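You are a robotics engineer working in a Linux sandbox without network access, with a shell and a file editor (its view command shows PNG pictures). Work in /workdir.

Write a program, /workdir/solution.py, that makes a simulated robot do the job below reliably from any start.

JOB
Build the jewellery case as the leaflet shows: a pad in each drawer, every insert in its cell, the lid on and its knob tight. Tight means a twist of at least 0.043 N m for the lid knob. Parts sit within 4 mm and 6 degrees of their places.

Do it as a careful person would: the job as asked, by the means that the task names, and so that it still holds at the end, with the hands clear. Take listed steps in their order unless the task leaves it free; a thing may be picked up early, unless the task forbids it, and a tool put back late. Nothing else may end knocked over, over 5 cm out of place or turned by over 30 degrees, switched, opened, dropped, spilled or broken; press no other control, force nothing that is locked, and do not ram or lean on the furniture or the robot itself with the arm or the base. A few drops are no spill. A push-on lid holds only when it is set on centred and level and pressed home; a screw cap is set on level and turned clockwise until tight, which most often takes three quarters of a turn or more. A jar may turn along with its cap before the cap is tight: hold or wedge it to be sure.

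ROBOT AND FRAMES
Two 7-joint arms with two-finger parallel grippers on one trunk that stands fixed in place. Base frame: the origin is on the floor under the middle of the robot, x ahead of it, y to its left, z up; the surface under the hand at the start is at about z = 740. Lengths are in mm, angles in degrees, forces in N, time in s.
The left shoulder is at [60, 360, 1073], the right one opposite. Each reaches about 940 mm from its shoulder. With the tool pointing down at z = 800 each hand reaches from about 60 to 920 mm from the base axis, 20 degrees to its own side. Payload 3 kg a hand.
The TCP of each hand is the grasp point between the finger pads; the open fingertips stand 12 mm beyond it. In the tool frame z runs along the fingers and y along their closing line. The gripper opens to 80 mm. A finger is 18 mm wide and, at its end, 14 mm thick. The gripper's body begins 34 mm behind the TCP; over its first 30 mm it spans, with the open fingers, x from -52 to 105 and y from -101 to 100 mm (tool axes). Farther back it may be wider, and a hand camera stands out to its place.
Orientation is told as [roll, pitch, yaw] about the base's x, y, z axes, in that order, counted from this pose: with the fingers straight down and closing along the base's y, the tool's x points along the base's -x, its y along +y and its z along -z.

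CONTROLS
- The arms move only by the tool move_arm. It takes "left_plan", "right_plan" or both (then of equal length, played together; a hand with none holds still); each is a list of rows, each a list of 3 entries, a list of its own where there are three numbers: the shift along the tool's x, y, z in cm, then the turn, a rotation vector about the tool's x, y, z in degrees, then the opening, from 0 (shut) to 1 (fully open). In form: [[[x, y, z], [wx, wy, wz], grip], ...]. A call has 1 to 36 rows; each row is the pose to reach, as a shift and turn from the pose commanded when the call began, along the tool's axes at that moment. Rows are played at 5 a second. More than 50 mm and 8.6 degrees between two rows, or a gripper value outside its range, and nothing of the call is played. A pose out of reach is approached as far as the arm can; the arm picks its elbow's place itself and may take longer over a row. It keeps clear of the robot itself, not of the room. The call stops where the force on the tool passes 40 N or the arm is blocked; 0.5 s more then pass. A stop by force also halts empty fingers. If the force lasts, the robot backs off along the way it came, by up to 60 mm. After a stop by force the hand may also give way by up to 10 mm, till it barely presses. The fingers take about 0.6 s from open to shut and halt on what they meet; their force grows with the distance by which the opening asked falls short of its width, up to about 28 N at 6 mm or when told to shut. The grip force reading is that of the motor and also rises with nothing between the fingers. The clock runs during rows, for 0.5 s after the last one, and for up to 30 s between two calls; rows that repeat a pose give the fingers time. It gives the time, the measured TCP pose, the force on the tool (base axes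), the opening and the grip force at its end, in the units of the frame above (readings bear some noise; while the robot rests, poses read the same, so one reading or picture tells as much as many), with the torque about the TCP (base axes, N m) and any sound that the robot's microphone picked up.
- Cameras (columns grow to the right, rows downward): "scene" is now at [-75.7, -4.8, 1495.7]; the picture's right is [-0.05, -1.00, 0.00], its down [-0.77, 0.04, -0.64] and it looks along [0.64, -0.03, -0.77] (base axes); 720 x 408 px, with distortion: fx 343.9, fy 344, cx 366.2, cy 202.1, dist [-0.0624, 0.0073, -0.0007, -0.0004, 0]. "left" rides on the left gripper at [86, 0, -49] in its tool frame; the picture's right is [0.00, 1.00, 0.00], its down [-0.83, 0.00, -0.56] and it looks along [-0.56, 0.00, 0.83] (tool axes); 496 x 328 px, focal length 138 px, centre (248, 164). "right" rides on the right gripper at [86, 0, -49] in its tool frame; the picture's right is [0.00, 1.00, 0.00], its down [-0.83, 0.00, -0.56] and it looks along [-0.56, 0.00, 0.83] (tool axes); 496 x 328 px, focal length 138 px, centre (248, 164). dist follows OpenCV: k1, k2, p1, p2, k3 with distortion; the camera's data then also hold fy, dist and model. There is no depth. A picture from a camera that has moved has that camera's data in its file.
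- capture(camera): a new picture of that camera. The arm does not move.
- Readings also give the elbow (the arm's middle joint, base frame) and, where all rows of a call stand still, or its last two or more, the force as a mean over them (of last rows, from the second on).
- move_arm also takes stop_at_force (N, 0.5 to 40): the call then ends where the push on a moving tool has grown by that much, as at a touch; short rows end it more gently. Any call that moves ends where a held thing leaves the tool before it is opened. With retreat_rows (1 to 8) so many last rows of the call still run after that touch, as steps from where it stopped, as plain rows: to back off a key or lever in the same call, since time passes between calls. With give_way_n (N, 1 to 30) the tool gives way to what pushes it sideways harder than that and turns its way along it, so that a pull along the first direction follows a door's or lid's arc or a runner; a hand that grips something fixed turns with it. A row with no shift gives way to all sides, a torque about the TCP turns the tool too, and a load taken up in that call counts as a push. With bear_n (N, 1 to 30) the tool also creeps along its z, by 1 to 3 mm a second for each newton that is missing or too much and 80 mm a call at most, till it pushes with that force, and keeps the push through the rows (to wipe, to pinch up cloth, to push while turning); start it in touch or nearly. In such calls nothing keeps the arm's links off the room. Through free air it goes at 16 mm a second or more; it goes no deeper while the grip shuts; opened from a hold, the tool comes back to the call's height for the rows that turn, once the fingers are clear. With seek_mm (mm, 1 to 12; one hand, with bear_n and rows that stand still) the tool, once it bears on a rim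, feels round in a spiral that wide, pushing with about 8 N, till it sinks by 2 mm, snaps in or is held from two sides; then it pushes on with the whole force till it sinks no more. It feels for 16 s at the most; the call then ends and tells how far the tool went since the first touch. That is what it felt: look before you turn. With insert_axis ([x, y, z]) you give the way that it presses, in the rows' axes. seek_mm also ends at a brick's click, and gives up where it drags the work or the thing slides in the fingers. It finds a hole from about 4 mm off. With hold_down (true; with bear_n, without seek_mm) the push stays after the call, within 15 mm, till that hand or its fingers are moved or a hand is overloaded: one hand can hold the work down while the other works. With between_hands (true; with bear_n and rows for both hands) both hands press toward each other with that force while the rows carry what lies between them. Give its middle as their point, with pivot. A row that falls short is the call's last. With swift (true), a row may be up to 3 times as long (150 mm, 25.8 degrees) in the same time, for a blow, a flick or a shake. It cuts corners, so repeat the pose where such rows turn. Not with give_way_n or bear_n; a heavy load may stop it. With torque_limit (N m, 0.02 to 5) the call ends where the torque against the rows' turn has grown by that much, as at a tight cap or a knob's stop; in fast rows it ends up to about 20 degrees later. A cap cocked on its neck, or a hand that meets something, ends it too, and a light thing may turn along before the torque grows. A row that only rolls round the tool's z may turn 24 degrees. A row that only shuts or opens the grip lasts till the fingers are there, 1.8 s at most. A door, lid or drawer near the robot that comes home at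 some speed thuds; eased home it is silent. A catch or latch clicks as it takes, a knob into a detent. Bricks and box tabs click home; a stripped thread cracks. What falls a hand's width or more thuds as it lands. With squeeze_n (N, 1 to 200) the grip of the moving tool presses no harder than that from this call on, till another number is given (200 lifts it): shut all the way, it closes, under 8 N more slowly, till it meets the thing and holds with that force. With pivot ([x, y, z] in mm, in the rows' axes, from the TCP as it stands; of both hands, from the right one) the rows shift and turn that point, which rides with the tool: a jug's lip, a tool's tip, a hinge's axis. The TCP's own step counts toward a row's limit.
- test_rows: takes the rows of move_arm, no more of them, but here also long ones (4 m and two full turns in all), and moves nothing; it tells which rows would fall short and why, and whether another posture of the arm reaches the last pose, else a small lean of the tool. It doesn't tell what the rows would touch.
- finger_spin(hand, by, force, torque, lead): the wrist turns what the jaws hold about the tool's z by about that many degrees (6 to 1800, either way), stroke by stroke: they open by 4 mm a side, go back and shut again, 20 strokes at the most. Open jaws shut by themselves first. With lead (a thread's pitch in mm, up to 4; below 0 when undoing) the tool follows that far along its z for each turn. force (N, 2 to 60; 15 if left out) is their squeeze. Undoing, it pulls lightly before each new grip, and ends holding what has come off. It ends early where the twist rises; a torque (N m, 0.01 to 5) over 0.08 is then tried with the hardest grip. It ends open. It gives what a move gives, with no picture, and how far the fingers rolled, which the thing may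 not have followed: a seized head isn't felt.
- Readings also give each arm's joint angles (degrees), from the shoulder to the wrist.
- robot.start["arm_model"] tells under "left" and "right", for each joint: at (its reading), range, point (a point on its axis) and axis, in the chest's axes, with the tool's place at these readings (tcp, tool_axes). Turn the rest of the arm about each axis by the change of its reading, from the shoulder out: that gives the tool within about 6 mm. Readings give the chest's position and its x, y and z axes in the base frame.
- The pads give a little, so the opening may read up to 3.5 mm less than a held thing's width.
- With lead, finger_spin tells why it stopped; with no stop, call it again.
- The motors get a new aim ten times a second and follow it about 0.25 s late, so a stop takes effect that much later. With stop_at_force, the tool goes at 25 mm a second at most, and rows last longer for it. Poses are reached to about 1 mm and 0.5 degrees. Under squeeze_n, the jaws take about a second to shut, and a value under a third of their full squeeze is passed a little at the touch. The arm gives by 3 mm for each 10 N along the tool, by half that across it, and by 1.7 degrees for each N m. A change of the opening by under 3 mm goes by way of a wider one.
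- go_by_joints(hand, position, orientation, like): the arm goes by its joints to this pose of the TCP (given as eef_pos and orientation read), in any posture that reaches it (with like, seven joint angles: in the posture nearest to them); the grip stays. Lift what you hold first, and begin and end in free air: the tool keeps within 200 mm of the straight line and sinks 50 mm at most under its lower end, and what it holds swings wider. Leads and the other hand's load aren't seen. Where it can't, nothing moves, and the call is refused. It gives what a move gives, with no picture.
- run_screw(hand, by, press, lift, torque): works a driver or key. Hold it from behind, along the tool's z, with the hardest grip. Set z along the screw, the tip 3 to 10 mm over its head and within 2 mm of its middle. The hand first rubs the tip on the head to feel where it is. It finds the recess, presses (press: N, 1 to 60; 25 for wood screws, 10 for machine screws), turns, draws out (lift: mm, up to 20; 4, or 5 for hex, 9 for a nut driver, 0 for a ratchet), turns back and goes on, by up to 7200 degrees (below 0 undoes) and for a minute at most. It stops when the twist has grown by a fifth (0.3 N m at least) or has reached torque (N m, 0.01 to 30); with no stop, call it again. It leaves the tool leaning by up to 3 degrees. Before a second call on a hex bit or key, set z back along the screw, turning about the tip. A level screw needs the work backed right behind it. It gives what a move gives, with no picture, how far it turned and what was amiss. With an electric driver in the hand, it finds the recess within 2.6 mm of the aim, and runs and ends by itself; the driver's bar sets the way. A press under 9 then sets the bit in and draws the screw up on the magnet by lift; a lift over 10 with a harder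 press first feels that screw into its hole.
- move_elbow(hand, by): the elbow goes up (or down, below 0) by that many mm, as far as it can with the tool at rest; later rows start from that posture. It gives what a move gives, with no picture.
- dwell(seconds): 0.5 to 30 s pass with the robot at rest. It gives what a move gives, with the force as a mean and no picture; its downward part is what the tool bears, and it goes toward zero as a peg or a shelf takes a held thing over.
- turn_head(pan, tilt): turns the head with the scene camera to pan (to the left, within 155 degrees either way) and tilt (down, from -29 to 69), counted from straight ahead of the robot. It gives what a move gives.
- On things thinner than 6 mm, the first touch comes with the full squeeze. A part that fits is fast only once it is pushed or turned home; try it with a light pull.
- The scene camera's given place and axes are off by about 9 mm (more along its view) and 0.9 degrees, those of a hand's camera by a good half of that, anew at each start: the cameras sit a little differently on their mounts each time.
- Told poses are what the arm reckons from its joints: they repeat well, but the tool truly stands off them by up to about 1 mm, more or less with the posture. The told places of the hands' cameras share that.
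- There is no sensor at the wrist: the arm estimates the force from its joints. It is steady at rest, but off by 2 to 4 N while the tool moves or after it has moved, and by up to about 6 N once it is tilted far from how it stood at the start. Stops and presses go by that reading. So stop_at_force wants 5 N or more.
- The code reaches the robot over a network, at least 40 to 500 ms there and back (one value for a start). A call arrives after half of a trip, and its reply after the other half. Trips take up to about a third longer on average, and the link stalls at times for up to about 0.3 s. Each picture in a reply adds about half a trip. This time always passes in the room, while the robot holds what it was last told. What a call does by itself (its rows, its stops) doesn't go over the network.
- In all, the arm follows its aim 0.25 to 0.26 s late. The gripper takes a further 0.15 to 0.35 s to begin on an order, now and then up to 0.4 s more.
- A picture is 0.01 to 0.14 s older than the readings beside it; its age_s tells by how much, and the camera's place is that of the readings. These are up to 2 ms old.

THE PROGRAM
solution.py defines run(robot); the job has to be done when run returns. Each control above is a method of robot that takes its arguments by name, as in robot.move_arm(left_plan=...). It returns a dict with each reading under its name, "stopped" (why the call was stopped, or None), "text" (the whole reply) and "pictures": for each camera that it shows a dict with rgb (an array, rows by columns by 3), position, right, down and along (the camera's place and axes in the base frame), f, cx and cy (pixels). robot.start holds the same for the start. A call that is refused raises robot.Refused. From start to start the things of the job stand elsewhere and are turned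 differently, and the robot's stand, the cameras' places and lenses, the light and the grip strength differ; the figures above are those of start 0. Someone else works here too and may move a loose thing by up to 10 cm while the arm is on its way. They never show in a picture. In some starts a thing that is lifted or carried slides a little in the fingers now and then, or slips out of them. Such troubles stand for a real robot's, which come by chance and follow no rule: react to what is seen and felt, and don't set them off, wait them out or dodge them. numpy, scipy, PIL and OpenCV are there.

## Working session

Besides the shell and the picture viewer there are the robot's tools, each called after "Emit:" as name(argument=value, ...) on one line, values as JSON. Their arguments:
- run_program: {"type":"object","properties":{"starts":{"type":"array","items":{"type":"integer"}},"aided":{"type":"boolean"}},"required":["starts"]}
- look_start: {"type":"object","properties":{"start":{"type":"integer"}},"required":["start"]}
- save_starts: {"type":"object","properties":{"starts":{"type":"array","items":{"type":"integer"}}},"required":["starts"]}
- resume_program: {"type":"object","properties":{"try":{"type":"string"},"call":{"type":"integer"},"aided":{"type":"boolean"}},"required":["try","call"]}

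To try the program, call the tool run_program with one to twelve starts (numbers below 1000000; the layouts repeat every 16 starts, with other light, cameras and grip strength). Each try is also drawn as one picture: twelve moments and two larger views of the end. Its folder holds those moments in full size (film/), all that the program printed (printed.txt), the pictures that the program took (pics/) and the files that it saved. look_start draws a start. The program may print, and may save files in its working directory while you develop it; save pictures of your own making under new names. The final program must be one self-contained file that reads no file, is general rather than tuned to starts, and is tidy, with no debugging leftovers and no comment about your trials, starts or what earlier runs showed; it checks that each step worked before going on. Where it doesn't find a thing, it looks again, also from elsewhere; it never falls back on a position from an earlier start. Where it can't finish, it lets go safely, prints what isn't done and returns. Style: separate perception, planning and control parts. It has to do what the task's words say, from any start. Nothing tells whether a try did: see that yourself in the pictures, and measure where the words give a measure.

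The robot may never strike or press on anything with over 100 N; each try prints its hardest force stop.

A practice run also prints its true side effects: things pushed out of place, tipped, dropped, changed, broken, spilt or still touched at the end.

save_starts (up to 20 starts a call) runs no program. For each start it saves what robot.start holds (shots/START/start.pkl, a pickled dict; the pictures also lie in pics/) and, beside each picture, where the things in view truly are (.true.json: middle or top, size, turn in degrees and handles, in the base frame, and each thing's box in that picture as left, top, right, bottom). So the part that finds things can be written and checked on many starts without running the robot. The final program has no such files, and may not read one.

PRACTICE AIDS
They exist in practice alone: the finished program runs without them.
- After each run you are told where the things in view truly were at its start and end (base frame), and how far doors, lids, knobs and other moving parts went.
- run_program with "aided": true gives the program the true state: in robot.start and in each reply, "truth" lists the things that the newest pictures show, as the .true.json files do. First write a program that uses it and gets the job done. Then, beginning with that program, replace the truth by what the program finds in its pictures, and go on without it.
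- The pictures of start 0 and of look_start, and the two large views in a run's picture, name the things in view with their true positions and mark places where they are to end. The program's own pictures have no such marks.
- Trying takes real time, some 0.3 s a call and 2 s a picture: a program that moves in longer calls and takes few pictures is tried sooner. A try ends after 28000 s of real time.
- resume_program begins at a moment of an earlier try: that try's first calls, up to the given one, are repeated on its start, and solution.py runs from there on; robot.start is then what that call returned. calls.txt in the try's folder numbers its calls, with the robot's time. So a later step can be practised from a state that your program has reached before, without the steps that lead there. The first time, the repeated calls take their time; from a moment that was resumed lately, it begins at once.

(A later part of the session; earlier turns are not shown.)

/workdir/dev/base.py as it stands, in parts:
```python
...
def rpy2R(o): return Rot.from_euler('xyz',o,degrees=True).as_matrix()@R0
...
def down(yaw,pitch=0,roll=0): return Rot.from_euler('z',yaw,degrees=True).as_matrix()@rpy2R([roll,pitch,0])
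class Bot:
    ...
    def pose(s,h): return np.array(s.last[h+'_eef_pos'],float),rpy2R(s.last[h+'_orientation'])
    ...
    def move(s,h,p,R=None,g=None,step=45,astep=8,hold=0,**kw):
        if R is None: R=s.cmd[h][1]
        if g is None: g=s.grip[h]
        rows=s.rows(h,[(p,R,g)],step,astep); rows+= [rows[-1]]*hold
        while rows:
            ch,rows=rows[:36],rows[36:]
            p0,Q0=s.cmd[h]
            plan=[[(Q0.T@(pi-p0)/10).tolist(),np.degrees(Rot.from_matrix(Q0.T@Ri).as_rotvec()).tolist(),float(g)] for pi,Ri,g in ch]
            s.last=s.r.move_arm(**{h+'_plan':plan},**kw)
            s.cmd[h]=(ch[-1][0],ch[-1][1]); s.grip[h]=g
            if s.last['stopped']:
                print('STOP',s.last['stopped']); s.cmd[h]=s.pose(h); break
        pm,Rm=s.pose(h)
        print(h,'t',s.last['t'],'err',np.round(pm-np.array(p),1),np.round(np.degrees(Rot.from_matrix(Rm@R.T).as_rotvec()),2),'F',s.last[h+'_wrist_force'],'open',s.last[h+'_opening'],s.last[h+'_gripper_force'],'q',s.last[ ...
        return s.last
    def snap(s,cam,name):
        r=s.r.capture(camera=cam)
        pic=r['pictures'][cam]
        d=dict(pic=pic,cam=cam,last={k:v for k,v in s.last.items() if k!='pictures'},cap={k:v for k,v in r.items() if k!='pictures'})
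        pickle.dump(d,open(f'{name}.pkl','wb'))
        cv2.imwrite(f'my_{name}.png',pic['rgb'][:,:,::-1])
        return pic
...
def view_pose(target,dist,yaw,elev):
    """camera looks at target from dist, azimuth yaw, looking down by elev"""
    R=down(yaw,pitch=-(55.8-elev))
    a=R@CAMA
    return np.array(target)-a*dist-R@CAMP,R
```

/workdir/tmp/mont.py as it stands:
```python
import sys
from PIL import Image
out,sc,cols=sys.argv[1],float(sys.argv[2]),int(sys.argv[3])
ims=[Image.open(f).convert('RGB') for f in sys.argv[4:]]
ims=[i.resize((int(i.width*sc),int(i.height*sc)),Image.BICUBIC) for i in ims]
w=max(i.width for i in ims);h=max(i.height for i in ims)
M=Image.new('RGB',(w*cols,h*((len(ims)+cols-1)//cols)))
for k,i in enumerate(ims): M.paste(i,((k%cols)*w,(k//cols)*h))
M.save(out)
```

View /workdir/tmp/b.png

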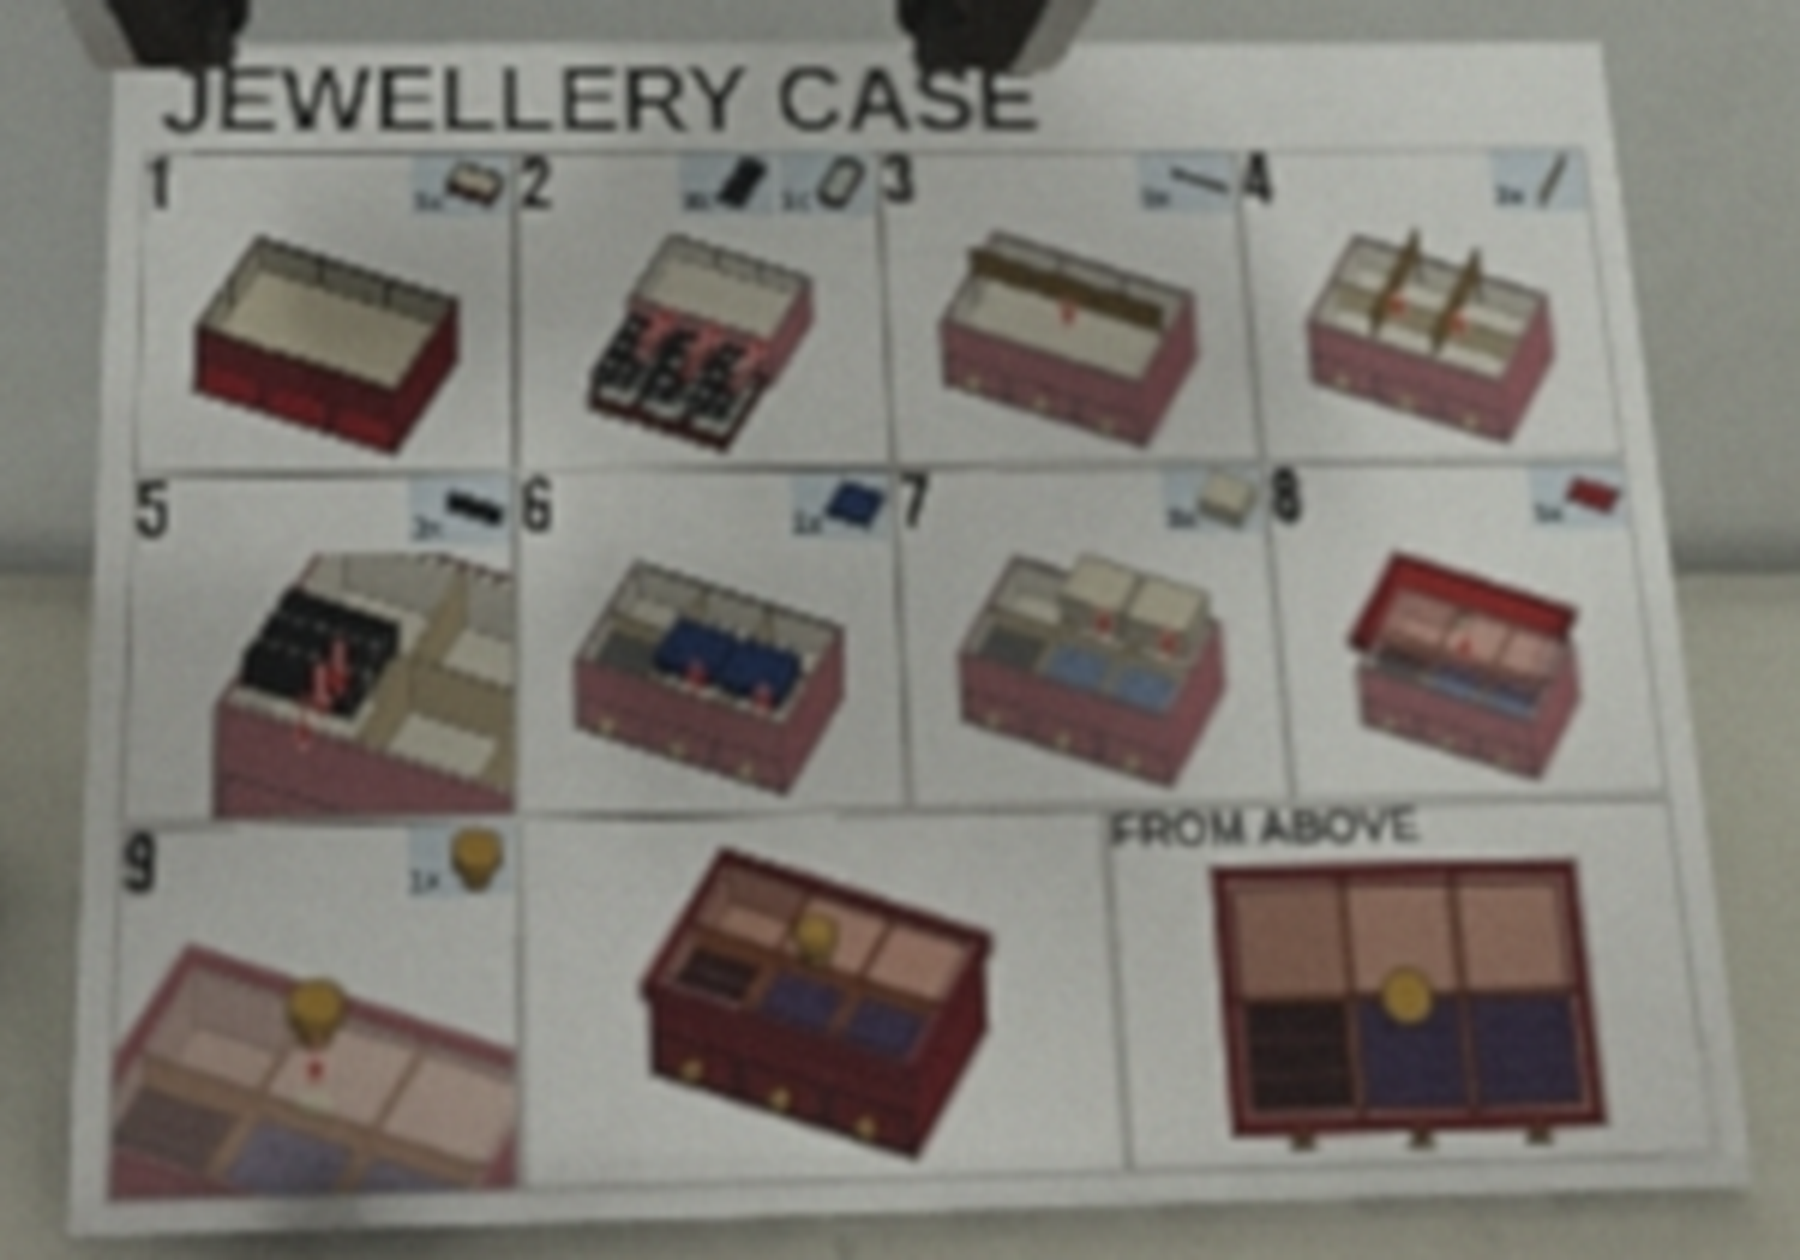

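View /workdir/tmp/a.png

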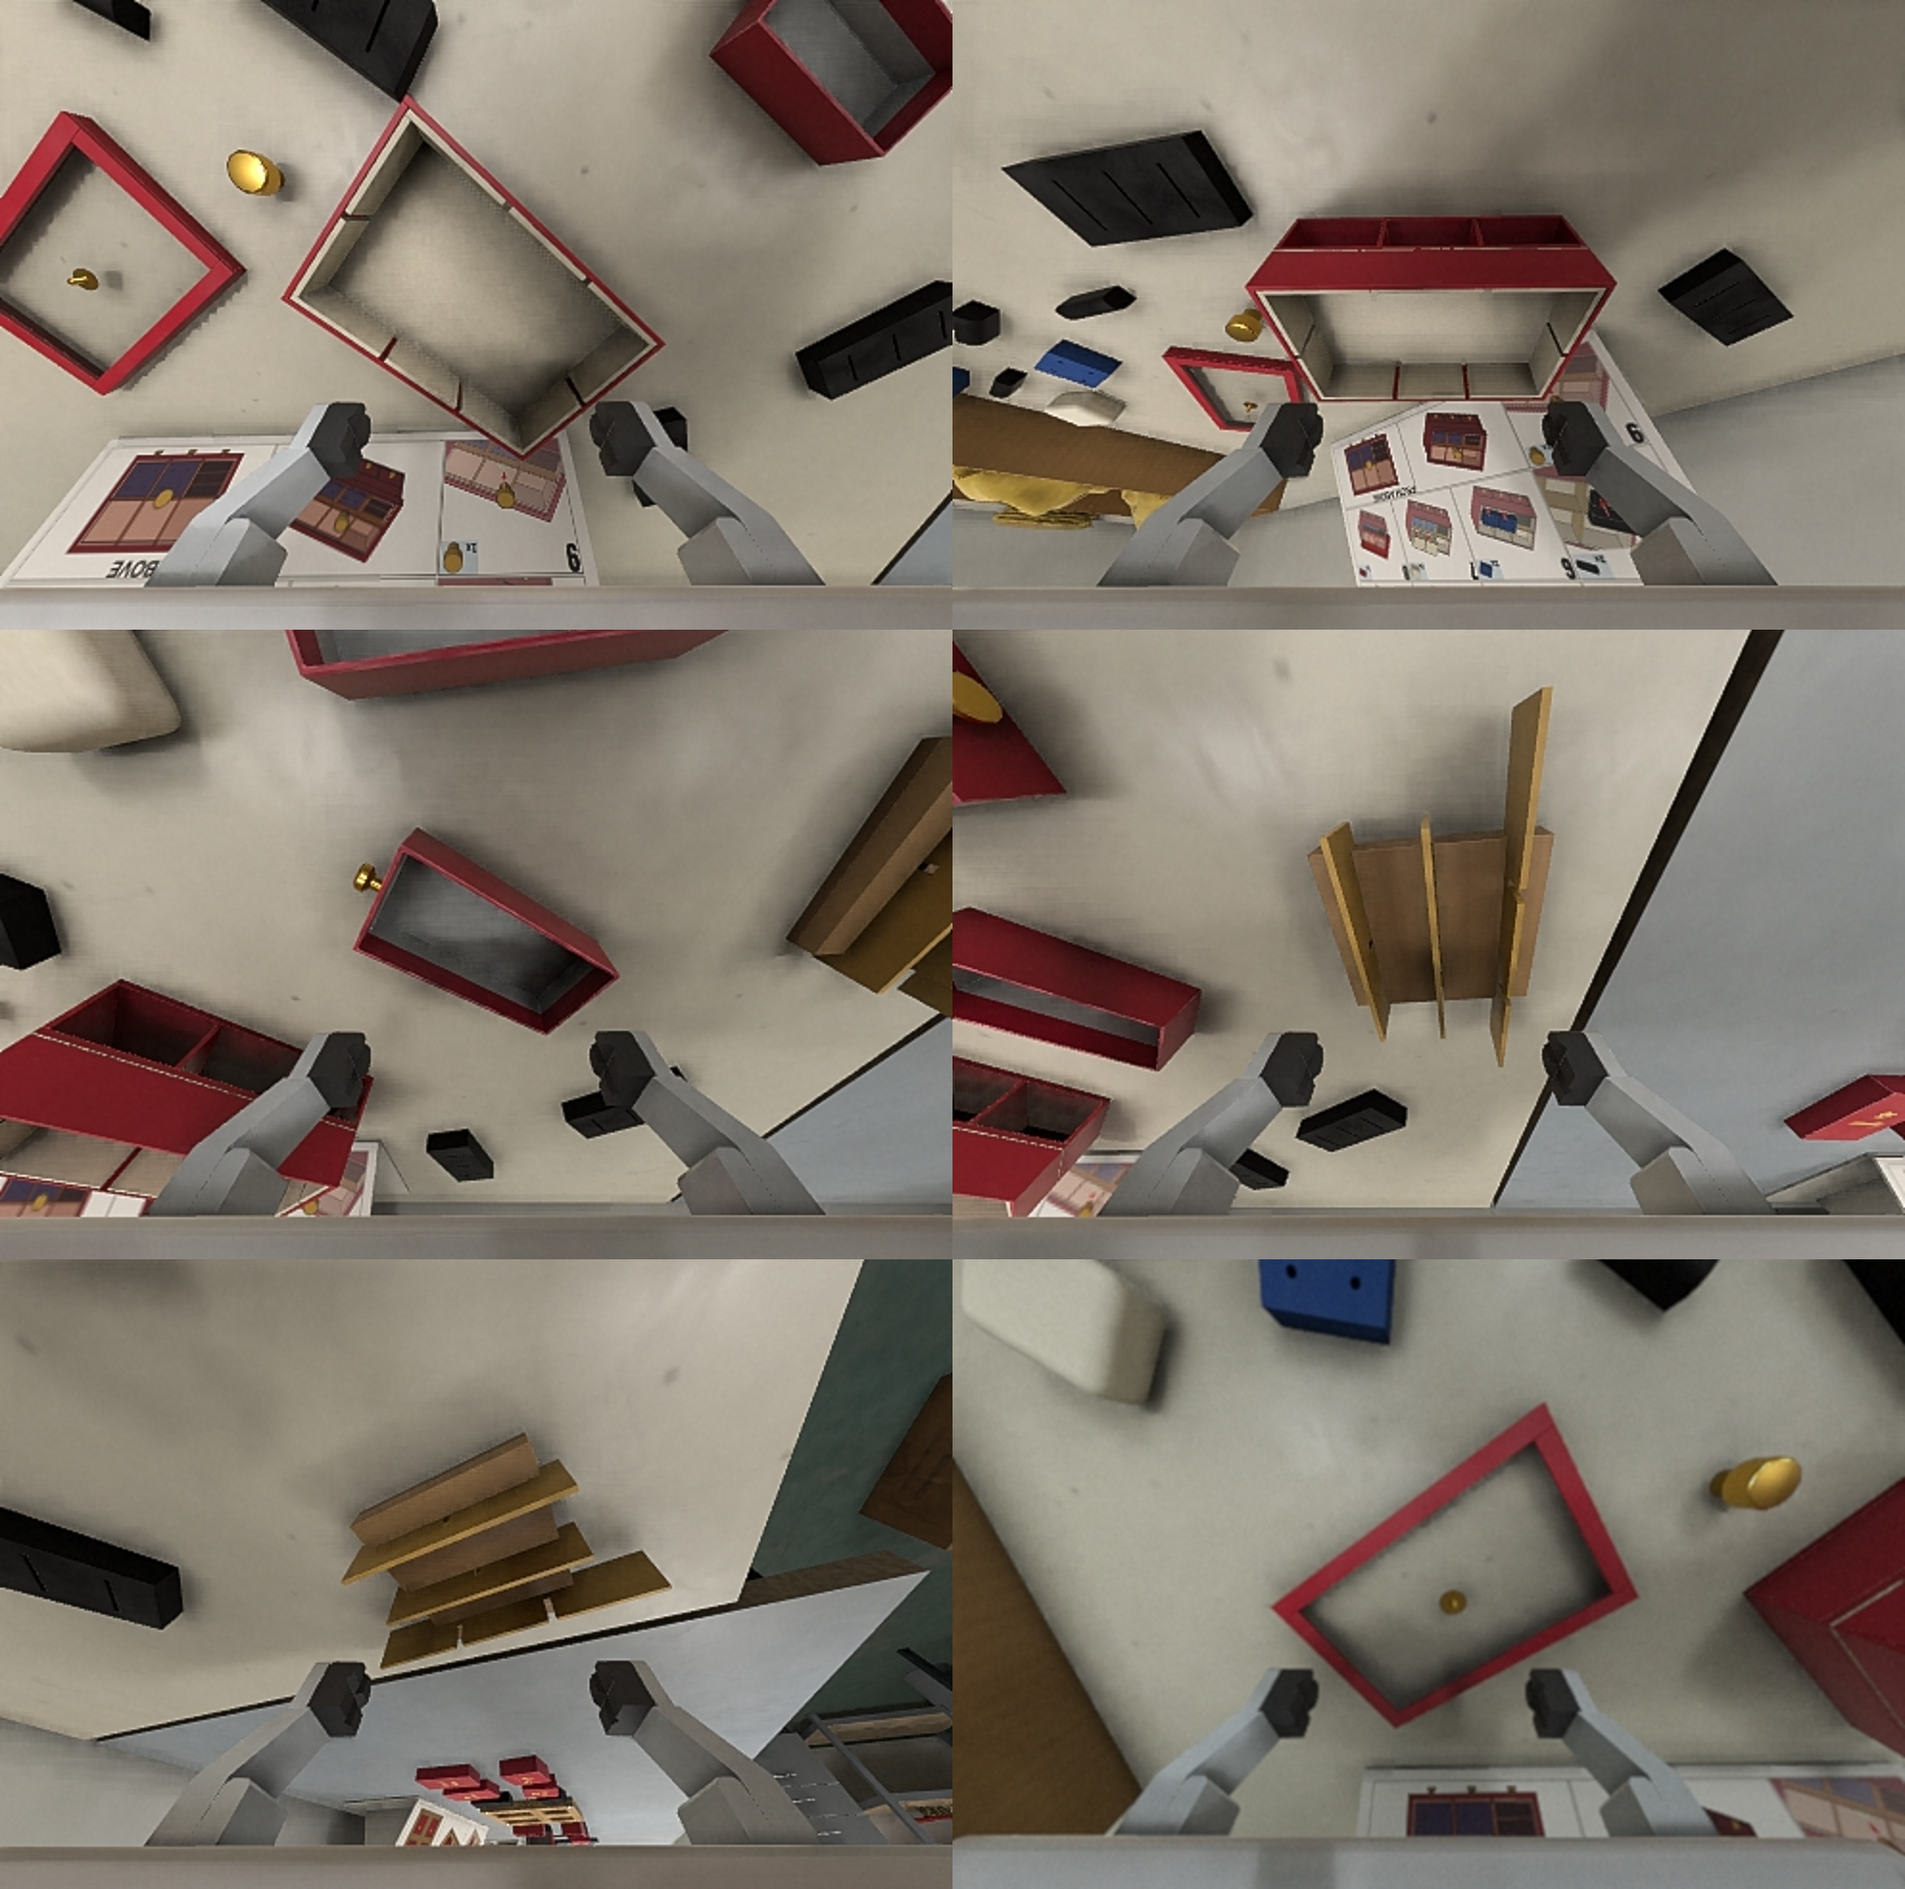

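```bash
cd /workdir; cat > tmp/c.py <<'E'
import pickle,glob,sys
sys.path.insert(0,'dev')
from base import *
np.set_printoptions(precision=4,suppress=True,linewidth=200)
def rel(pic,r,h):
    p=np.array(r[h+'_eef_pos']);R=rpy2R(r[h+'_orientation'])
    C=np.array([pic['right'],pic['down'],pic['along']]).T
    return R.T@(pic['position']-p),(R.T@C).T.ravel(),pic['f'],pic['cx'],pic['cy']
for f in sorted(glob.glob('runs/003_start1/*.pkl')):
    d=pickle.load(open(f,'rb'))
    if d['cam']=='scene': print(d['cap'].keys(), d['cap']['text']);continue
    print(f[16:],*rel(d['pic'],d['last'],d['cam']))
for s in range(6):
    d=pickle.load(open(f'shots/{s}/start.pkl','rb'))
    for h in('left','right'): print(s,h,*rel(d['pictures'][h],d,h))
    p=d['pictures']['scene'];print({k:v for k,v in p.items() if k in('f','fy','cx','cy','dist')})
E
python3 tmp/c.py
```

```text
case_front.pkl [ 86.154    0.791  -50.0001] [-0.001   1.     -0.0001 -0.8271 -0.001  -0.562  -0.562  -0.0005  0.8271] 138.2 248.0 164.0
case_top.pkl [ 86.0121   1.0887 -49.7468] [-0.0013  1.     -0.     -0.8269 -0.0011 -0.5623 -0.5623 -0.0006  0.8269] 138.2 248.0 164.0
drawer.pkl [ 85.6      1.3129 -49.9024] [-0.0012  1.      0.0011 -0.8268 -0.0005 -0.5626 -0.5626 -0.0016  0.8268] 138.2 248.0 164.0
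knob.pkl [ 86.9642   1.6465 -48.4176] [ 0.      1.     -0.0016 -0.8272 -0.0007 -0.5618 -0.5618  0.0013  0.8272] 138.2 248.0 164.0
leaf0.pkl [ 86.3387   1.     -48.5475] [-0.001   1.      0.     -0.8265 -0.0008 -0.563  -0.563  -0.0006  0.8265] 138.2 248.0 164.0
leaf1.pkl [ 86.9218   0.5847 -48.549 ] [-0.0013  1.      0.0018 -0.8264  0.0001 -0.5632 -0.5631 -0.0022  0.8263] 138.2 248.0 164.0
leaf2.pkl [ 86.7508   0.6846 -48.4452] [-0.0016  1.      0.0016 -0.8264 -0.0005 -0.563  -0.563  -0.0023  0.8264] 138.2 248.0 164.0
leaf3.pkl [ 87.7507   1.4424 -47.7685] [ 0.0006  1.     -0.0011 -0.8272 -0.0003 -0.5619 -0.5619  0.0012  0.8272] 138.2 248.0 164.0
leaf4.pkl [ 86.9321   0.9475 -47.8874] [-0.0011  1.      0.0003 -0.8271 -0.0008 -0.5621 -0.5621 -0.0009  0.8271] 138.2 248.0 164.0
leaf_all.pkl [ 87.5545   1.1161 -48.0826] [ 0.0001  1.      0.0001 -0.8257  0.0001 -0.564  -0.564   0.      0.8257] 138.2 248.0 164.0
lid.pkl [ 86.3618   0.9424 -48.0896] [-0.0017  1.     -0.0004 -0.8269 -0.0016 -0.5624 -0.5624 -0.0007  0.8269] 138.2 248.0 164.0
rack.pkl [ 85.6873   1.2128 -49.9527] [-0.002   1.      0.001  -0.8259 -0.0011 -0.5638 -0.5638 -0.002   0.8259] 138.2 248.0 164.0
rack2.pkl [ 84.6245  -0.312  -50.0524] [-0.0005  1.      0.0004 -0.827  -0.0002 -0.5623 -0.5623 -0.0006  0.8269] 138.2 248.0 164.0
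dict_keys(['stopped', 'text', 'taken', 'truth']) taken
0 left [ 87.2   0.2 -49.9] [-0.0006  1.      0.0007 -0.8271  0.     -0.562  -0.562  -0.0009  0.8271] 138.2 248.0 164.0
0 right [ 86.4  -0.7 -48.5] [-0.0006  1.      0.0003 -0.8268 -0.0004 -0.5625 -0.5625 -0.0006  0.8268] 138.2 248.0 164.0
{'f': 343.9, 'cx': 366.2, 'cy': 202.1, 'fy': 344.0, 'dist': array([-0.0624,  0.0073, -0.0007, -0.0004,  0.    ])}
1 left [ 85.6   0.7 -49.6] [-0.0003  1.     -0.0001 -0.8267 -0.0003 -0.5627 -0.5627 -0.0001  0.8267] 138.2 248.0 164.0
1 right [ 86.6   1.1 -48.2] [-0.0005  1.      0.     -0.8265 -0.0004 -0.5629 -0.5629 -0.0003  0.8265] 138.2 248.0 164.0
{'f': 341.0, 'cx': 366.2, 'cy': 202.1, 'fy': 341.1, 'dist': array([-0.0624,  0.0073, -0.0007, -0.0004,  0.    ])}
2 left [ 86.4013  -0.7363 -49.8988] [-0.0023  1.     -0.     -0.8278 -0.002  -0.5611 -0.5611 -0.0012  0.8278] 138.2 248.0 164.0
2 right [ 85.4007  -0.3509 -48.5   ] [-0.0026  1.      0.0002 -0.8276 -0.002  -0.5614 -0.5614 -0.0017  0.8276] 138.2 248.0 164.0
{'f': 372.8, 'cx': 366.2, 'cy': 202.1, 'fy': 372.9, 'dist': array([-0.0624,  0.0073, -0.0007, -0.0004,  0.    ])}
3 left [ 85.3  -0.9 -50.2] [ 0.0004  1.     -0.0018 -0.8274 -0.0007 -0.5616 -0.5616  0.0018  0.8274] 138.2 248.0 164.0
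3 right [ 84.8002  -0.052  -48.1   ] [-0.0004  1.     -0.0013 -0.8274 -0.0011 -0.5616 -0.5616  0.0009  0.8274] 138.2 248.0 164.0
{'f': 339.0, 'cx': 366.2, 'cy': 202.1, 'fy': 339.1, 'dist': array([-0.0624,  0.0073, -0.0007, -0.0004,  0.    ])}
4 left [ 86.9997   0.2518 -50.1   ] [-0.0017  1.      0.001  -0.8266 -0.0008 -0.5627 -0.5628 -0.0018  0.8266] 138.2 248.0 164.0
4 right [ 86.7  -0.3 -48.3] [-0.0007  1.      0.0016 -0.8265  0.0004 -0.563  -0.563  -0.0018  0.8265] 138.2 248.0 164.0
{'f': 297.2, 'cx': 366.2, 'cy': 202.1, 'fy': 297.3, 'dist': array([-0.0624,  0.0073, -0.0007, -0.0004,  0.    ])}
5 left [ 87.3  -0.1 -50.4] [-0.0007  1.     -0.0001 -0.8268 -0.0007 -0.5625 -0.5625 -0.0004  0.8268] 138.2 248.0 164.0
5 right [ 86.7  -1.  -47.9] [-0.0002  1.     -0.0007 -0.827  -0.0005 -0.5622 -0.5622  0.0004  0.827 ] 138.2 248.0 164.0
{'f': 325.3, 'cx': 366.2, 'cy': 202.1, 'fy': 325.4, 'dist': array([-0.0624,  0.0073, -0.0007, -0.0004,  0.    ])}
```

```bash
cd /workdir; python3 - <<'E'
s=open('dev/base.py').read()
s=s.replace("""        pm,Rm=s.pose(h)
        print(""","""        pm,Rm=s.pose(h)
        if 'short' in s.last['text'] or np.linalg.norm(pm-np.array(p))>3:
            print('SHORT',[l for l in s.last['text'].split('\\n') if not l.startswith(('left_','right_','chest','head','t:'))]); s.cmd[h]=s.pose(h)
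        print(""")
s=s.replace("""        r=s.r.capture(camera=cam)""","""        a=s.last; s.last=s.r.dwell(seconds=0.7)
        if cam!='scene': print('   settle',np.round(np.array(s.last[cam+'_eef_pos'])-a[cam+'_eef_pos'],1),s.last[cam+'_wrist_force'])
        r=s.r.capture(camera=cam)""")
open('dev/base.py','w').write(s)
E
cat > dev/e2.py <<'E'
def run(robot):
    b=Bot(robot)
    b.move('right',[400,-520,1080])
    h='left'
    def look(name,t,dist,yaw,elev):
        p,R=view_pose(t,dist,yaw,elev)
        b.move(h,p,R); b.snap(h,name)
    C=[712,83,800]
    b.move(h,[640,100,1000])
    for i,(d,y,e) in enumerate([(200,0,80),(150,-41,80),(130,-41,55.8),(130,-80,55.8),(130,-131,55.8),(150,-131,80),(150,-41,55.8),(130,0,55.8),(130,49,55.8),(150,49,80)]):
        look(f'case{i}',C,d,y,e)
    b.move(h,[560,200,950],down(-41))
    look('case10',[670,120,760],150,-41,35)
    look('case11',[670,120,760],150,-20,40)
    b.move(h,[560,260,900],down(0))
    D=[579,269,760]
    for i,(d,y,e) in enumerate([(120,57,55.8),(120,57,80),(120,-33,55.8),(120,-33,80),(125,-80,55.8),(125,-123,55.8)]):
        look(f'drawer{i}',D,d,y,e)
    b.move(h,[540,400,900],down(0))
    K=[543,475,765]
    for i,(d,y,e) in enumerate([(125,4,80),(125,4,55.8),(125,60,50),(125,94,50),(125,-50,50),(125,-86,40)]):
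        look(f'rack{i}',K,d,y,e)
    b.move(h,[540,200,900],down(0))
    for i,(d,y,e) in enumerate([(115,-34,55.8),(115,-34,80),(115,-124,55.8)]):
        look(f'pad{i}',[550,7,750],d,y,e)
    for i,(d,y,e) in enumerate([(115,-81,55.8),(115,-36,40),(115,9,75)]):
        look(f'pillow{i}',[482,144,755],d,y,e)
    b.move(h,[540,0,900],down(0))
    for i,(d,y,e) in enumerate([(110,-27,45),(110,-70,55.8),(110,-117,45)]):
        look(f'roll{i}',[548,-122,750],d,y,e)
    for i,(d,y,e) in enumerate([(120,-60,40),(115,-90,75)]):
        look(f'knob{i}',[626,-57,755],d,y,e)
    b.move(h,[540,0,900],down(-45))
    for i,(d,y,e) in enumerate([(130,-53,45),(130,-53,70),(130,-100,45)]):
        look(f'lid{i}',[693,-202,750],d,y,e)
    for i,(d,y,e) in enumerate([(115,-98,55.8),(115,-50,50)]):
        look(f'stud{i}',[551,-246,750],d,y,e)
    b.move(h,[450,420,1000],down(0))
    for g in (1,0.6,0.3,0.0):
        b.move(h,b.cmd[h][0],None,g,hold=4); b.snap(h,f'fing{int(g*10)}')
E
cat dev/base.py dev/e2.py > solution.py
```

```text
(no output)
```

Emit:
run_program(starts=[1])

```text
start 1: the program ran to its end; ended at 180 s after 141 calls; force stops 0; side effects: none; picture: runs/004_start1/film.png
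truly, at the start (base frame, mm): jewellery case middle [712.0, 83.0, 774.0], turned -131.0 degrees; small drawer middle [429.0, 3.0, 755.0], turned -179.0 degrees; drawer pad middle [550.0, 7.0, 748.0], turned 146.0 degrees; small drawer middle [463.0, 281.0, 755.0], turned -175.0 degrees; drawer pad middle [876.0, 251.0, 748.0], turned 107.0 degrees; small drawer middle [579.0, 269.0, 755.0], turned -33.0 degrees; drawer pad middle [756.0, 397.0, 748.0], turned 37.0 degrees; long divider middle [541.0, 507.0, 759.0], turned 4.0 degrees; short divider middle [543.0, 475.0, 759.0], turned 4.0 degrees; short divider middle [545.0, 443.0, 759.0], turned 4.0 degrees; ring roll middle [485.0, -230.0, 748.0], turned -90.0 degrees; ring roll middle [504.0, -352.0, 748.0], turned 85.0 degrees; ring roll middle [548.0, -122.0, 748.0], turned -117.0 degrees; watch pillow middle [482.0, 144.0, 753.0], turned -81.0 degrees; stud pad middle [551.0, -246.0, 748.0], turned -98.0 degrees; watch pillow middle [572.0, -350.0, 753.0], turned -123.0 degrees
truly, at the end (base frame, mm): jewellery case middle [712.0, 81.0, 774.0], turned -130.0 degrees; small drawer middle [429.0, 3.0, 755.0], turned -179.0 degrees; drawer pad middle [550.0, 7.0, 748.0], turned 146.0 degrees; small drawer middle [463.0, 281.0, 755.0], turned -175.0 degrees; drawer pad middle [876.0, 251.0, 748.0], turned 107.0 degrees; small drawer middle [579.0, 269.0, 755.0], turned -33.0 degrees; drawer pad middle [756.0, 397.0, 748.0], turned 37.0 degrees; long divider middle [541.0, 507.0, 759.0], turned 4.0 degrees; short divider middle [543.0, 475.0, 759.0], turned 4.0 degrees; short divider middle [545.0, 443.0, 759.0], turned 4.0 degrees; ring roll middle [485.0, -230.0, 748.0], turned -90.0 degrees; ring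 roll middle [504.0, -352.0, 748.0], turned 85.0 degrees; ring roll middle [597.0, -94.0, 748.0], turned -124.0 degrees; watch pillow middle [482.0, 144.0, 753.0], turned -81.0 degrees; stud pad middle [551.0, -246.0, 748.0], turned -98.0 degrees; watch pillow middle [572.0, -350.0, 753.0], turned -123.0 degrees
  ] F [1.0, -1.8, -0.3] open 79.9 0.0 q [2.0, 26.5, 36.4, 115.7, -22.4, 44.5, 6.7] pics []
SHORT ['left hand out of reach, approached as far as the arm can: row 7 (row 7: the arm is stretched; short by 9.0 mm and 0.0 degrees)', "left joints allow a turn about the tool's z of: [200.0, -130.0]"]
left t 147.0 err [-6.1  7.8  2.3] [0.32 0.24 0.4 ] F [-0.4, -1.0, -1.0] open 79.9 0.0 q [34.2, 83.1, 26.5, 25.9, -26.1, 63.4, -7.3] pics []
   settle [0.1 0.  0.2] [-0.4, -1.2, -1.1]
SHORT ['left hand out of reach, approached as far as the arm can: row 1 (row 1: the arm is stretched; short by 9.0 mm and 6.0 degrees)', "left joints allow a turn about the tool's z of: [200.0, -130.0]"]
left t 149.4 err [-21.1  27.9   8.8] [-19.59 -14.87   0.39] F [-0.8, -1.1, -1.0] open 79.9 0.1 q [34.1, 83.1, 26.5, 25.9, -26.1, 63.4, -7.2] pics []
   settle [0. 0. 0.] [-0.8, -1.0, -1.1]
SHORT ['left hand out of reach, approached as far as the arm can: row 2 (row 2: the arm is stretched; short by 3.0 mm and 8.0 degrees)', "left joints allow a turn about the tool's z of: [190.0, -140.0]"]
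left t 152.0 err [-5.2  8.1  2.2] [ 0.22 -0.06 39.32] F [-1.2, -0.7, 0.3] open 79.9 0.1 q [34.1, 83.0, 25.8, 26.1, -23.8, 63.3, -16.2] pics []
   settle [ 0.  -0.1  0.1] [-0.7, -0.8, 0.2]
left t 156.1 err [-0.  -0.8 -0.2] [-0.09  0.11 -0.1 ] F [-0.6, -0.4, -0.1] open 79.9 0.1 q [42.6, 73.2, 21.7, 44.0, -22.7, 65.8, -39.2] pics []
   settle [0. 0. 0.] [-0.3, -0.6, -0.1]
left t 160.5 err [-0.3 -0.7 -1. ] [-0. -0. -0.] F [-0.8, -1.6, -0.3] open 79.9 0.1 q [42.5, 65.9, 14.6, 57.7, -16.7, 52.4, 7.6] pics []
   settle [ 0.1 -0.1  0.2] [-0.8, -1.4, -0.5]
left t 165.9 err [-0.2  0.1 -2.1] [-0.4 -0.2 -0.4] F [-0.6, -1.2, 0.7] open 79.9 0.0 q [-3.5, -21.1, -5.5, 152.5, -2.1, 48.4, -7.6] pics []
left t 167.6 err [ 0.   0.  -1.9] [-0.2 -0.1 -0.3] F [-0.3, -0.1, -0.6] open 79.9 0.0 q [-3.6, -21.1, -5.3, 152.5, -2.3, 48.5, -7.4] pics []
   settle [0. 0. 0.] [-0.5, 0.0, -0.7]
left t 171.4 err [-0.1  0.  -1.9] [-0.2 -0.1  0.2] F [-1.0, -0.7, -0.5] open 48.1 0.0 q [-3.7, -21.1, -5.2, 152.5, -2.3, 48.5, -6.9] pics []
   settle [0. 0. 0.] [-1.0, -0.8, -0.6]
left t 174.9 err [ 0.   0.  -1.9] [-0.2 -0.1  0.2] F [-1.0, -0.9, -0.8] open 24.1 0.2 q [-3.7, -21.1, -5.2, 152.5, -2.3, 48.5, -6.9] pics []
   settle [-0.1  0.   0. ] [-1.2, -0.7, -0.7]
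left t 178.6 err [-0.1  0.  -1.9] [-0.2 -0.1  0.2] F [-1.4, -1.4, -0.3] open 0.0 28.1 q [-3.7, -21.1, -5.2, 152.5, -2.3, 48.5, -6.9] pics []
   settle [0.1 0.  0. ] [-1.3, -1.3, 0.0]
```

```bash
cd /workdir/runs/004_start1; cut -c1-170 printed.txt | head -100;  python3 ../../tmp/mont.py ../../tmp/a.png 1.3 3 my_case?.png my_case1?.png
```

```text
right t 2.2 err [-0.4 -0.4  0. ] [ 0.2 -0.1  0.1] F [1.2, 1.9, -0.4] open 79.9 0.1 q [-5.9, -32.7, -17.8, 147.7, -10.3, 64.1, -16.6] pics []
left t 4.1 err [-0.1  0.   0. ] [0.2 0.1 0.1] F [0.2, -0.5, 1.2] open 79.9 0.0 q [12.2, 19.4, 13.2, 103.7, -5.3, 57.7, 27.7] pics []
SHORT ['left hand out of reach, approached as far as the arm can: row 4 (row 4: the arm is stretched; short by 10.0 mm and 2.0 degrees)', "left joints allow a turn about 
left t 5.8 err [-7.6  0.3  6. ] [-0.1  -1.9  -0.16] F [-0.3, -1.0, 2.1] open 79.9 0.0 q [16.0, 66.0, 12.1, 34.1, -2.5, 101.2, 22.7] pics []
   settle [ 0.   0.5 -0.2] [-1.0, -0.4, 1.6]
SHORT ['left hand out of reach, approached as far as the arm can: row 1 (row 1: the arm is stretched; short by 6.0 mm and 3.0 degrees)', "left joints allow a turn about t
left t 8.5 err [-9.2 21.3 50.3] [-0.61 -1.51 37.7 ] F [-1.6, -1.4, 2.9] open 79.9 0.0 q [17.4, 68.8, 10.4, 29.2, -2.4, 103.7, 19.5] pics []
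   settle [-0.1 -0.3 -0.2] [-1.1, -1.6, 2.5]
left t 12.0 err [-0.2  0.2  0.3] [ 0.15 -0.13 -0.1 ] F [-0.5, -0.3, 2.3] open 79.9 0.0 q [12.5, 45.5, 13.8, 83.8, -12.6, 52.1, -11.0] pics []
   settle [0.  0.2 0. ] [-0.8, -0.3, 1.6]
left t 15.2 err [-0.   0.7 -0.4] [ 0.15 -0.28 -0.  ] F [-0.1, -1.8, -0.5] open 79.9 0.1 q [7.6, 45.8, 20.6, 85.3, -18.9, 52.2, -45.9] pics []
   settle [ 0.  -0.3  0.1] [-0.6, -1.0, -0.7]
left t 18.8 err [ 0.1  0.6 -0.9] [ 0.08 -0.21 -0.5 ] F [-0.9, -0.2, 1.3] open 79.9 0.0 q [0.3, 46.3, 29.5, 88.3, -26.9, 52.5, -92.7] pics []
   settle [ 0.  -0.1  0.2] [-1.0, -0.9, 0.8]
left t 21.8 err [ 0.1  1.1 -0.1] [-0.04 -0.2   0.22] F [-0.9, -0.7, 1.2] open 79.9 0.1 q [15.3, 40.6, 17.4, 93.1, -46.5, 52.0, -71.5] pics []
   settle [-0.2 -0.4 -0.1] [-1.2, -0.1, 0.7]
left t 26.5 err [ 0.2 -0.2 -0.3] [ 0.07  0.08 -0.  ] F [-0.7, -0.5, -1.7] open 79.9 0.1 q [11.4, 42.3, 14.6, 86.9, -12.4, 52.4, -11.1] pics []
   settle [ 0.1  0.  -0.3] [-0.6, -1.0, -1.7]
left t 29.9 err [ 0.1  0.7 -0.8] [-0.2 -0.1  0.3] F [-0.2, -1.0, 1.6] open 79.9 0.1 q [17.3, 44.8, 6.7, 84.1, -5.9, 51.3, 26.0] pics []
   settle [ 0.1 -0.2  0.2] [0.0, -0.5, 1.2]
left t 33.5 err [0.  0.1 0.6] [-0.12 -0.29  0.1 ] F [-1.5, -1.7, 0.1] open 79.9 0.0 q [24.1, 43.0, -2.5, 86.8, 2.2, 50.0, 69.9] pics []
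   settle [-0.2 -0.1 -0.4] [-1.6, -2.2, -0.2]
left t 36.6 err [-0.6  0.9 -0.1] [ 0.17 -0.27 -0.26] F [0.8, -1.8, 0.8] open 79.9 0.1 q [10.5, 50.9, 7.3, 71.3, 16.9, 69.5, 56.7] pics []
   settle [ 0.1 -0.3  0. ] [0.8, -1.8, 0.7]
left t 41.6 err [-0.2  1.1 -0.7] [ 0.14  0.01 -0.  ] F [-0.5, -1.1, 0.9] open 79.9 0.0 q [3.0, 5.9, 14.7, 131.0, -2.3, 43.4, -21.7] pics []
left t 43.0 err [-0.7 -0.5  0. ] [ 0.13  0.15 -0.1 ] F [-1.2, -2.6, -0.4] open 79.9 0.1 q [3.2, 32.2, 16.6, 122.1, -0.6, 8.1, -24.7] pics []
   settle [ 0.1  1.1 -0.4] [-0.3, -0.8, -0.8]
left t 45.8 err [0.4 0.6 0.1] [ 0.06 -0.13  0.03] F [0.6, -1.6, -1.6] open 79.9 0.1 q [22.8, 31.1, -1.2, 119.2, 0.4, 13.8, 1.4] pics []
   settle [-0.3 -0.2  0. ] [0.3, -0.9, -2.2]
left t 48.8 err [ 0.2  0.3 -0.8] [-0.1 -0.1 -0.2] F [-0.1, -1.3, -1.1] open 79.9 0.0 q [18.8, 9.3, -7.4, 135.5, 2.1, 35.2, 9.6] pics []
left t 51.1 err [0.2 0.4 0.3] [-0.08  0.05  0.  ] F [-0.8, -1.5, 0.7] open 79.9 0.0 q [22.6, 25.1, -13.3, 129.6, 12.9, 26.6, 55.9] pics []
   settle [ 0.1  0.  -0.5] [-0.8, -2.0, 0.9]
left t 54.1 err [ 0.3 -0.1  0.3] [ 0.05  0.08 -0.14] F [0.2, -1.1, 1.7] open 79.9 0.2 q [4.2, 31.5, -2.7, 116.8, 29.5, 49.0, 35.7] pics []
   settle [ 0.   0.2 -0.1] [0.2, -1.0, 1.7]
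left t 58.9 err [-0.2  0.1  0.1] [ 0.03 -0.14  0.  ] F [0.3, -0.6, 1.0] open 79.9 0.1 q [7.4, 25.4, 3.0, 128.0, -3.1, 26.6, -20.1] pics []
   settle [ 0.1  0.4 -0.1] [-0.2, -0.3, 0.3]
left t 62.1 err [-0.3  0.6 -0.2] [0.26 0.07 0.02] F [-1.7, -1.2, 1.3] open 79.9 0.0 q [14.1, 37.7, -0.5, 104.1, -8.7, 61.6, -13.5] pics []
   settle [ 0.1 -0.3  0.3] [-2.0, -1.4, 1.2]
left t 65.7 err [ 0.2  0.8 -0.1] [ 0.23 -0.16 -0.2 ] F [0.0, -1.6, 0.7] open 79.9 0.0 q [-1.1, 24.0, 11.5, 130.3, -11.1, 26.5, -60.8] pics []
   settle [ 0.1 -0.1  0. ] [0.5, -1.3, 1.0]
left t 69.1 err [0.5 0.6 0. ] [-0.11  0.19 -0.4 ] F [0.0, -0.1, 0.8] open 79.9 0.0 q [-10.8, 23.9, 20.3, 132.1, -18.1, 26.6, -99.2] pics []
   settle [-0.1  0.  -0.2] [0.3, -0.1, 0.6]
left t 74.5 err [0.2 0.4 0.1] [-0.1 -0.1 -0. ] F [-0.4, -1.3, -1.1] open 79.9 0.0 q [-7.2, 5.3, 2.3, 140.9, -0.1, 33.7, -4.8] pics []
left t 76.2 err [0.7 1.1 0.3] [-0.01  0.1  -0.2 ] F [-1.2, -2.1, 2.0] open 79.9 0.0 q [-10.2, 33.2, -1.7, 110.2, -2.7, 60.7, -6.2] pics []
   settle [-0.1 -0.1  0.3] [-1.1, -2.0, 1.8]
left t 79.2 err [-0.   0.4  0.1] [ 0.21 -0.09 -0.1 ] F [-1.3, -0.5, -1.3] open 79.9 0.0 q [-12.6, 20.5, -0.5, 134.7, 0.0, 24.7, -9.2] pics []
   settle [0.2 0.1 0. ] [-1.2, -0.9, -1.5]
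left t 83.0 err [0.8 0.5 0.3] [-0.01 -0.22  0.18] F [-0.2, 0.6, 0.9] open 79.9 0.1 q [4.0, 19.7, -16.3, 139.0, 3.5, 18.0, 45.7] pics []
   settle [-0.2  0.  -0.2] [-0.8, 0.1, -0.2]
left t 86.2 err [-0.1  1.   0.1] [-0.01  0.2   0.32] F [-1.5, -2.1, -0.7] open 79.9 0.1 q [13.6, 20.8, -25.2, 137.8, 7.6, 23.0, 77.1] pics []
   settle [ 0.5 -0.2  0.1] [-1.5, -1.8, 0.0]
left t 92.2 err [-0.   0.7  0. ] [-0.06  0.08 -0.11] F [0.0, -0.9, -0.5] open 79.9 0.1 q [-33.1, 19.8, 18.6, 138.5, -2.5, 20.3, -63.5] pics []
   settle [ 0.2 -0.2  0.3] [-0.5, -0.8, -0.9]
left t 95.5 err [0.4 0.3 0.1] [-0.   0.  -0.2] F [1.2, -1.6, -0.4] open 79.9 0.0 q [-53.4, 24.1, 35.2, 135.2, 3.1, 29.3, -109.0] pics []
   settle [0.  0.1 0. ] [0.9, -1.7, -0.4]
left t 99.9 err [-0.4  0.5 -0.3] [0.2 0.  0.2] F [-1.6, -1.1, -0.4] open 79.9 0.1 q [-6.1, 9.5, 24.1, 136.1, -7.0, 35.5, 23.6] pics []
left t 101.7 err [-0.7  0.3  0.1] [ 0.3  -0.09 -0.1 ] F [0.3, -0.8, 1.3] open 79.9 0.0 q [11.4, 40.4, 24.9, 108.3, -27.3, 37.3, 19.2] pics []
   settle [ 0.1  0.5 -0.2] [0.0, -1.6, 0.1]
left t 104.8 err [-0.3  0.8 -0.3] [ 0.15 -0.1   0.02] F [-2.6, -3.2, 2.0] open 79.9 0.1 q [17.8, 56.3, 24.4, 77.3, -20.0, 75.6, 12.0] pics []
   settle [ 0.   0.  -0.1] [-2.7, -2.9, 2.7]
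left t 109.3 err [-0.2  0.3 -0.7] [ 0.03 -0.14 -0.2 ] F [-1.4, -2.9, -0.3] open 79.9 0.1 q [-1.7, 44.3, 40.2, 111.6, -44.1, 40.5, -58.5] pics []
   settle [0.1 0.2 0.3] [-1.0, -3.2, -0.2]
left t 112.9 err [-0.2  1.   0.3] [-0.27 -0.24  0.  ] F [-0.2, -0.6, -0.4] open 79.9 0.1 q [-12.0, 26.5, 36.0, 137.2, -37.6, 25.2, -25.2] pics []
   settle [ 0.  -0.4 -0.6] [-0.3, 0.1, -0.4]
left t 116.3 err [ 0.   0.8 -0.1] [-0.16  0.11  0.25] F [0.9, -0.6, -1.3] open 79.9 0.0 q [9.6, 21.4, 9.0, 146.0, -39.1, -2.8, 21.1] pics []
   settle [ 0.1  0.  -0.1] [0.5, -1.5, -1.2]
left t 120.1 err [-0.6  0.5 -0. ] [-0.02  0.1   0.  ] F [-2.0, -2.2, 2.6] open 79.9 0.1 q [-5.5, 31.6, 27.0, 123.5, -6.4, 45.2, 34.2] pics []
   settle [ 0.2 -0.1 -0.1] [-1.4, -2.2, 2.6]
left t 123.3 err [-0.2  0.7 -0.4] [ 0.1  0.1 -0.1] F [0.2, 0.2, -0.6] open 79.9 0.1 q [10.2, 24.3, 27.7, 115.8, -16.2, 43.7, 47.5] pics []
left t 125.5 err [ 0.3  1.1 -0.9] [ 0.09 -0.04  0.02] F [-1.7, -1.0, -0.1] open 79.9 0.0 q [24.8, 47.5, 21.3, 96.7, -35.3, 31.6, 40.4] pics []
   settle [-0.1 -0.1 -0.1] [-1.6, -1.8, 0.0]
left t 129.7 err [ 0.1  1.2 -0.4] [0.06 0.13 0.1 ] F [-1.4, -1.3, 0.5] open 79.9 0.1 q [18.9, 56.0, 33.5, 85.0, -36.4, 50.4, -5.4] pics []
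   settle [0. 0. 0.] [-1.5, -1.9, 0.2]
left t 133.3 err [ 0.2  0.4 -0.7] [-0.04 -0.09 -0.28] F [0.2, -1.4, -0.4] open 79.9 0.0 q [5.6, 58.7, 45.6, 92.9, -40.4, 44.3, -53.2] pics []
   settle [0.1 0.  0. ] [0.0, -1.7, 0.2]
left t 137.1 err [ 0.4  0.9 -0.1] [-0.06  0.3   0.02] F [-0.5, -1.0, 0.8] open 79.9 0.0 q [5.5, 50.1, 32.3, 98.5, -34.9, 26.9, -5.1] pics []
   settle [ 0.   0.1 -0.2] [-1.0, -1.7, 0.0]
left t 140.7 err [0.3 1.1 0.2] [ 0.1 -0.  -0.2] F [-2.8, 0.2, 0.1] open 79.9 0.0 q [26.6, 65.3, 26.9, 60.1, -39.9, 76.3, -32.4] pics []
   settle [-0.4 -0.4 -0.4] [-2.8, -0.6, 0.2]
left t 144.2 err [-0.1  0.4 -0.3] [ 0.07 -0.21  0.  ] F [1.0, -1.8, -0.3] open 79.9 0.0 q [2.0, 26.5, 36.4, 115.7, -22.4, 44.5, 6.7] pics []
SHORT ['left hand out of reach, approached as far as the arm can: row 7 (row 7: the arm is stretched; short by 9.0 mm and 0.0 degrees)', "left joints allow a turn about t
left t 147.0 err [-6.1  7.8  2.3] [0.32 0.24 0.4 ] F [-0.4, -1.0, -1.0] open 79.9 0.0 q [34.2, 83.1, 26.5, 25.9, -26.1, 63.4, -7.3] pics []
   settle [0.1 0.  0.2] [-0.4, -1.2, -1.1]
SHORT ['left hand out of reach, approached as far as the arm can: row 1 (row 1: the arm is stretched; short by 9.0 mm and 6.0 degrees)', "left joints allow a turn about t
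left t 149.4 err [-21.1  27.9   8.8] [-19.59 -14.87   0.39] F [-0.8, -1.1, -1.0] open 79.9 0.1 q [34.1, 83.1, 26.5, 25.9, -26.1, 63.4, -7.2] pics []
   settle [0. 0. 0.] [-0.8, -1.0, -1.1]
SHORT ['left hand out of reach, approached as far as the arm can: row 2 (row 2: the arm is stretched; short by 3.0 mm and 8.0 degrees)', "left joints allow a turn about t
left t 152.0 err [-5.2  8.1  2.2] [ 0.22 -0.06 39.32] F [-1.2, -0.7, 0.3] open 79.9 0.1 q [34.1, 83.0, 25.8, 26.1, -23.8, 63.3, -16.2] pics []
   settle [ 0.  -0.1  0.1] [-0.7, -0.8, 0.2]
left t 156.1 err [-0.  -0.8 -0.2] [-0.09  0.11 -0.1 ] F [-0.6, -0.4, -0.1] open 79.9 0.1 q [42.6, 73.2, 21.7, 44.0, -22.7, 65.8, -39.2] pics []
   settle [0. 0. 0.] [-0.3, -0.6, -0.1]
left t 160.5 err [-0.3 -0.7 -1. ] [-0. -0. -0.] F [-0.8, -1.6, -0.3] open 79.9 0.1 q [42.5, 65.9, 14.6, 57.7, -16.7, 52.4, 7.6] pics []
   settle [ 0.1 -0.1  0.2] [-0.8, -1.4, -0.5]
left t 165.9 err [-0.2  0.1 -2.1] [-0.4 -0.2 -0.4] F [-0.6, -1.2, 0.7] open 79.9 0.0 q [-3.5, -21.1, -5.5, 152.5, -2.1, 48.4, -7.6] pics []
left t 167.6 err [ 0.   0.  -1.9] [-0.2 -0.1 -0.3] F [-0.3, -0.1, -0.6] open 79.9 0.0 q [-3.6, -21.1, -5.3, 152.5, -2.3, 48.5, -7.4] pics []
   settle [0. 0. 0.] [-0.5, 0.0, -0.7]
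left t 171.4 err [-0.1  0.  -1.9] [-0.2 -0.1  0.2] F [-1.0, -0.7, -0.5] open 48.1 0.0 q [-3.7, -21.1, -5.2, 152.5, -2.3, 48.5, -6.9] pics []
   settle [0. 0. 0.] [-1.0, -0.8, -0.6]
left t 174.9 err [ 0.   0.  -1.9] [-0.2 -0.1  0.2] F [-1.0, -0.9, -0.8] open 24.1 0.2 q [-3.7, -21.1, -5.2, 152.5, -2.3, 48.5, -6.9] pics []
   settle [-0.1  0.   0. ] [-1.2, -0.7, -0.7]
```

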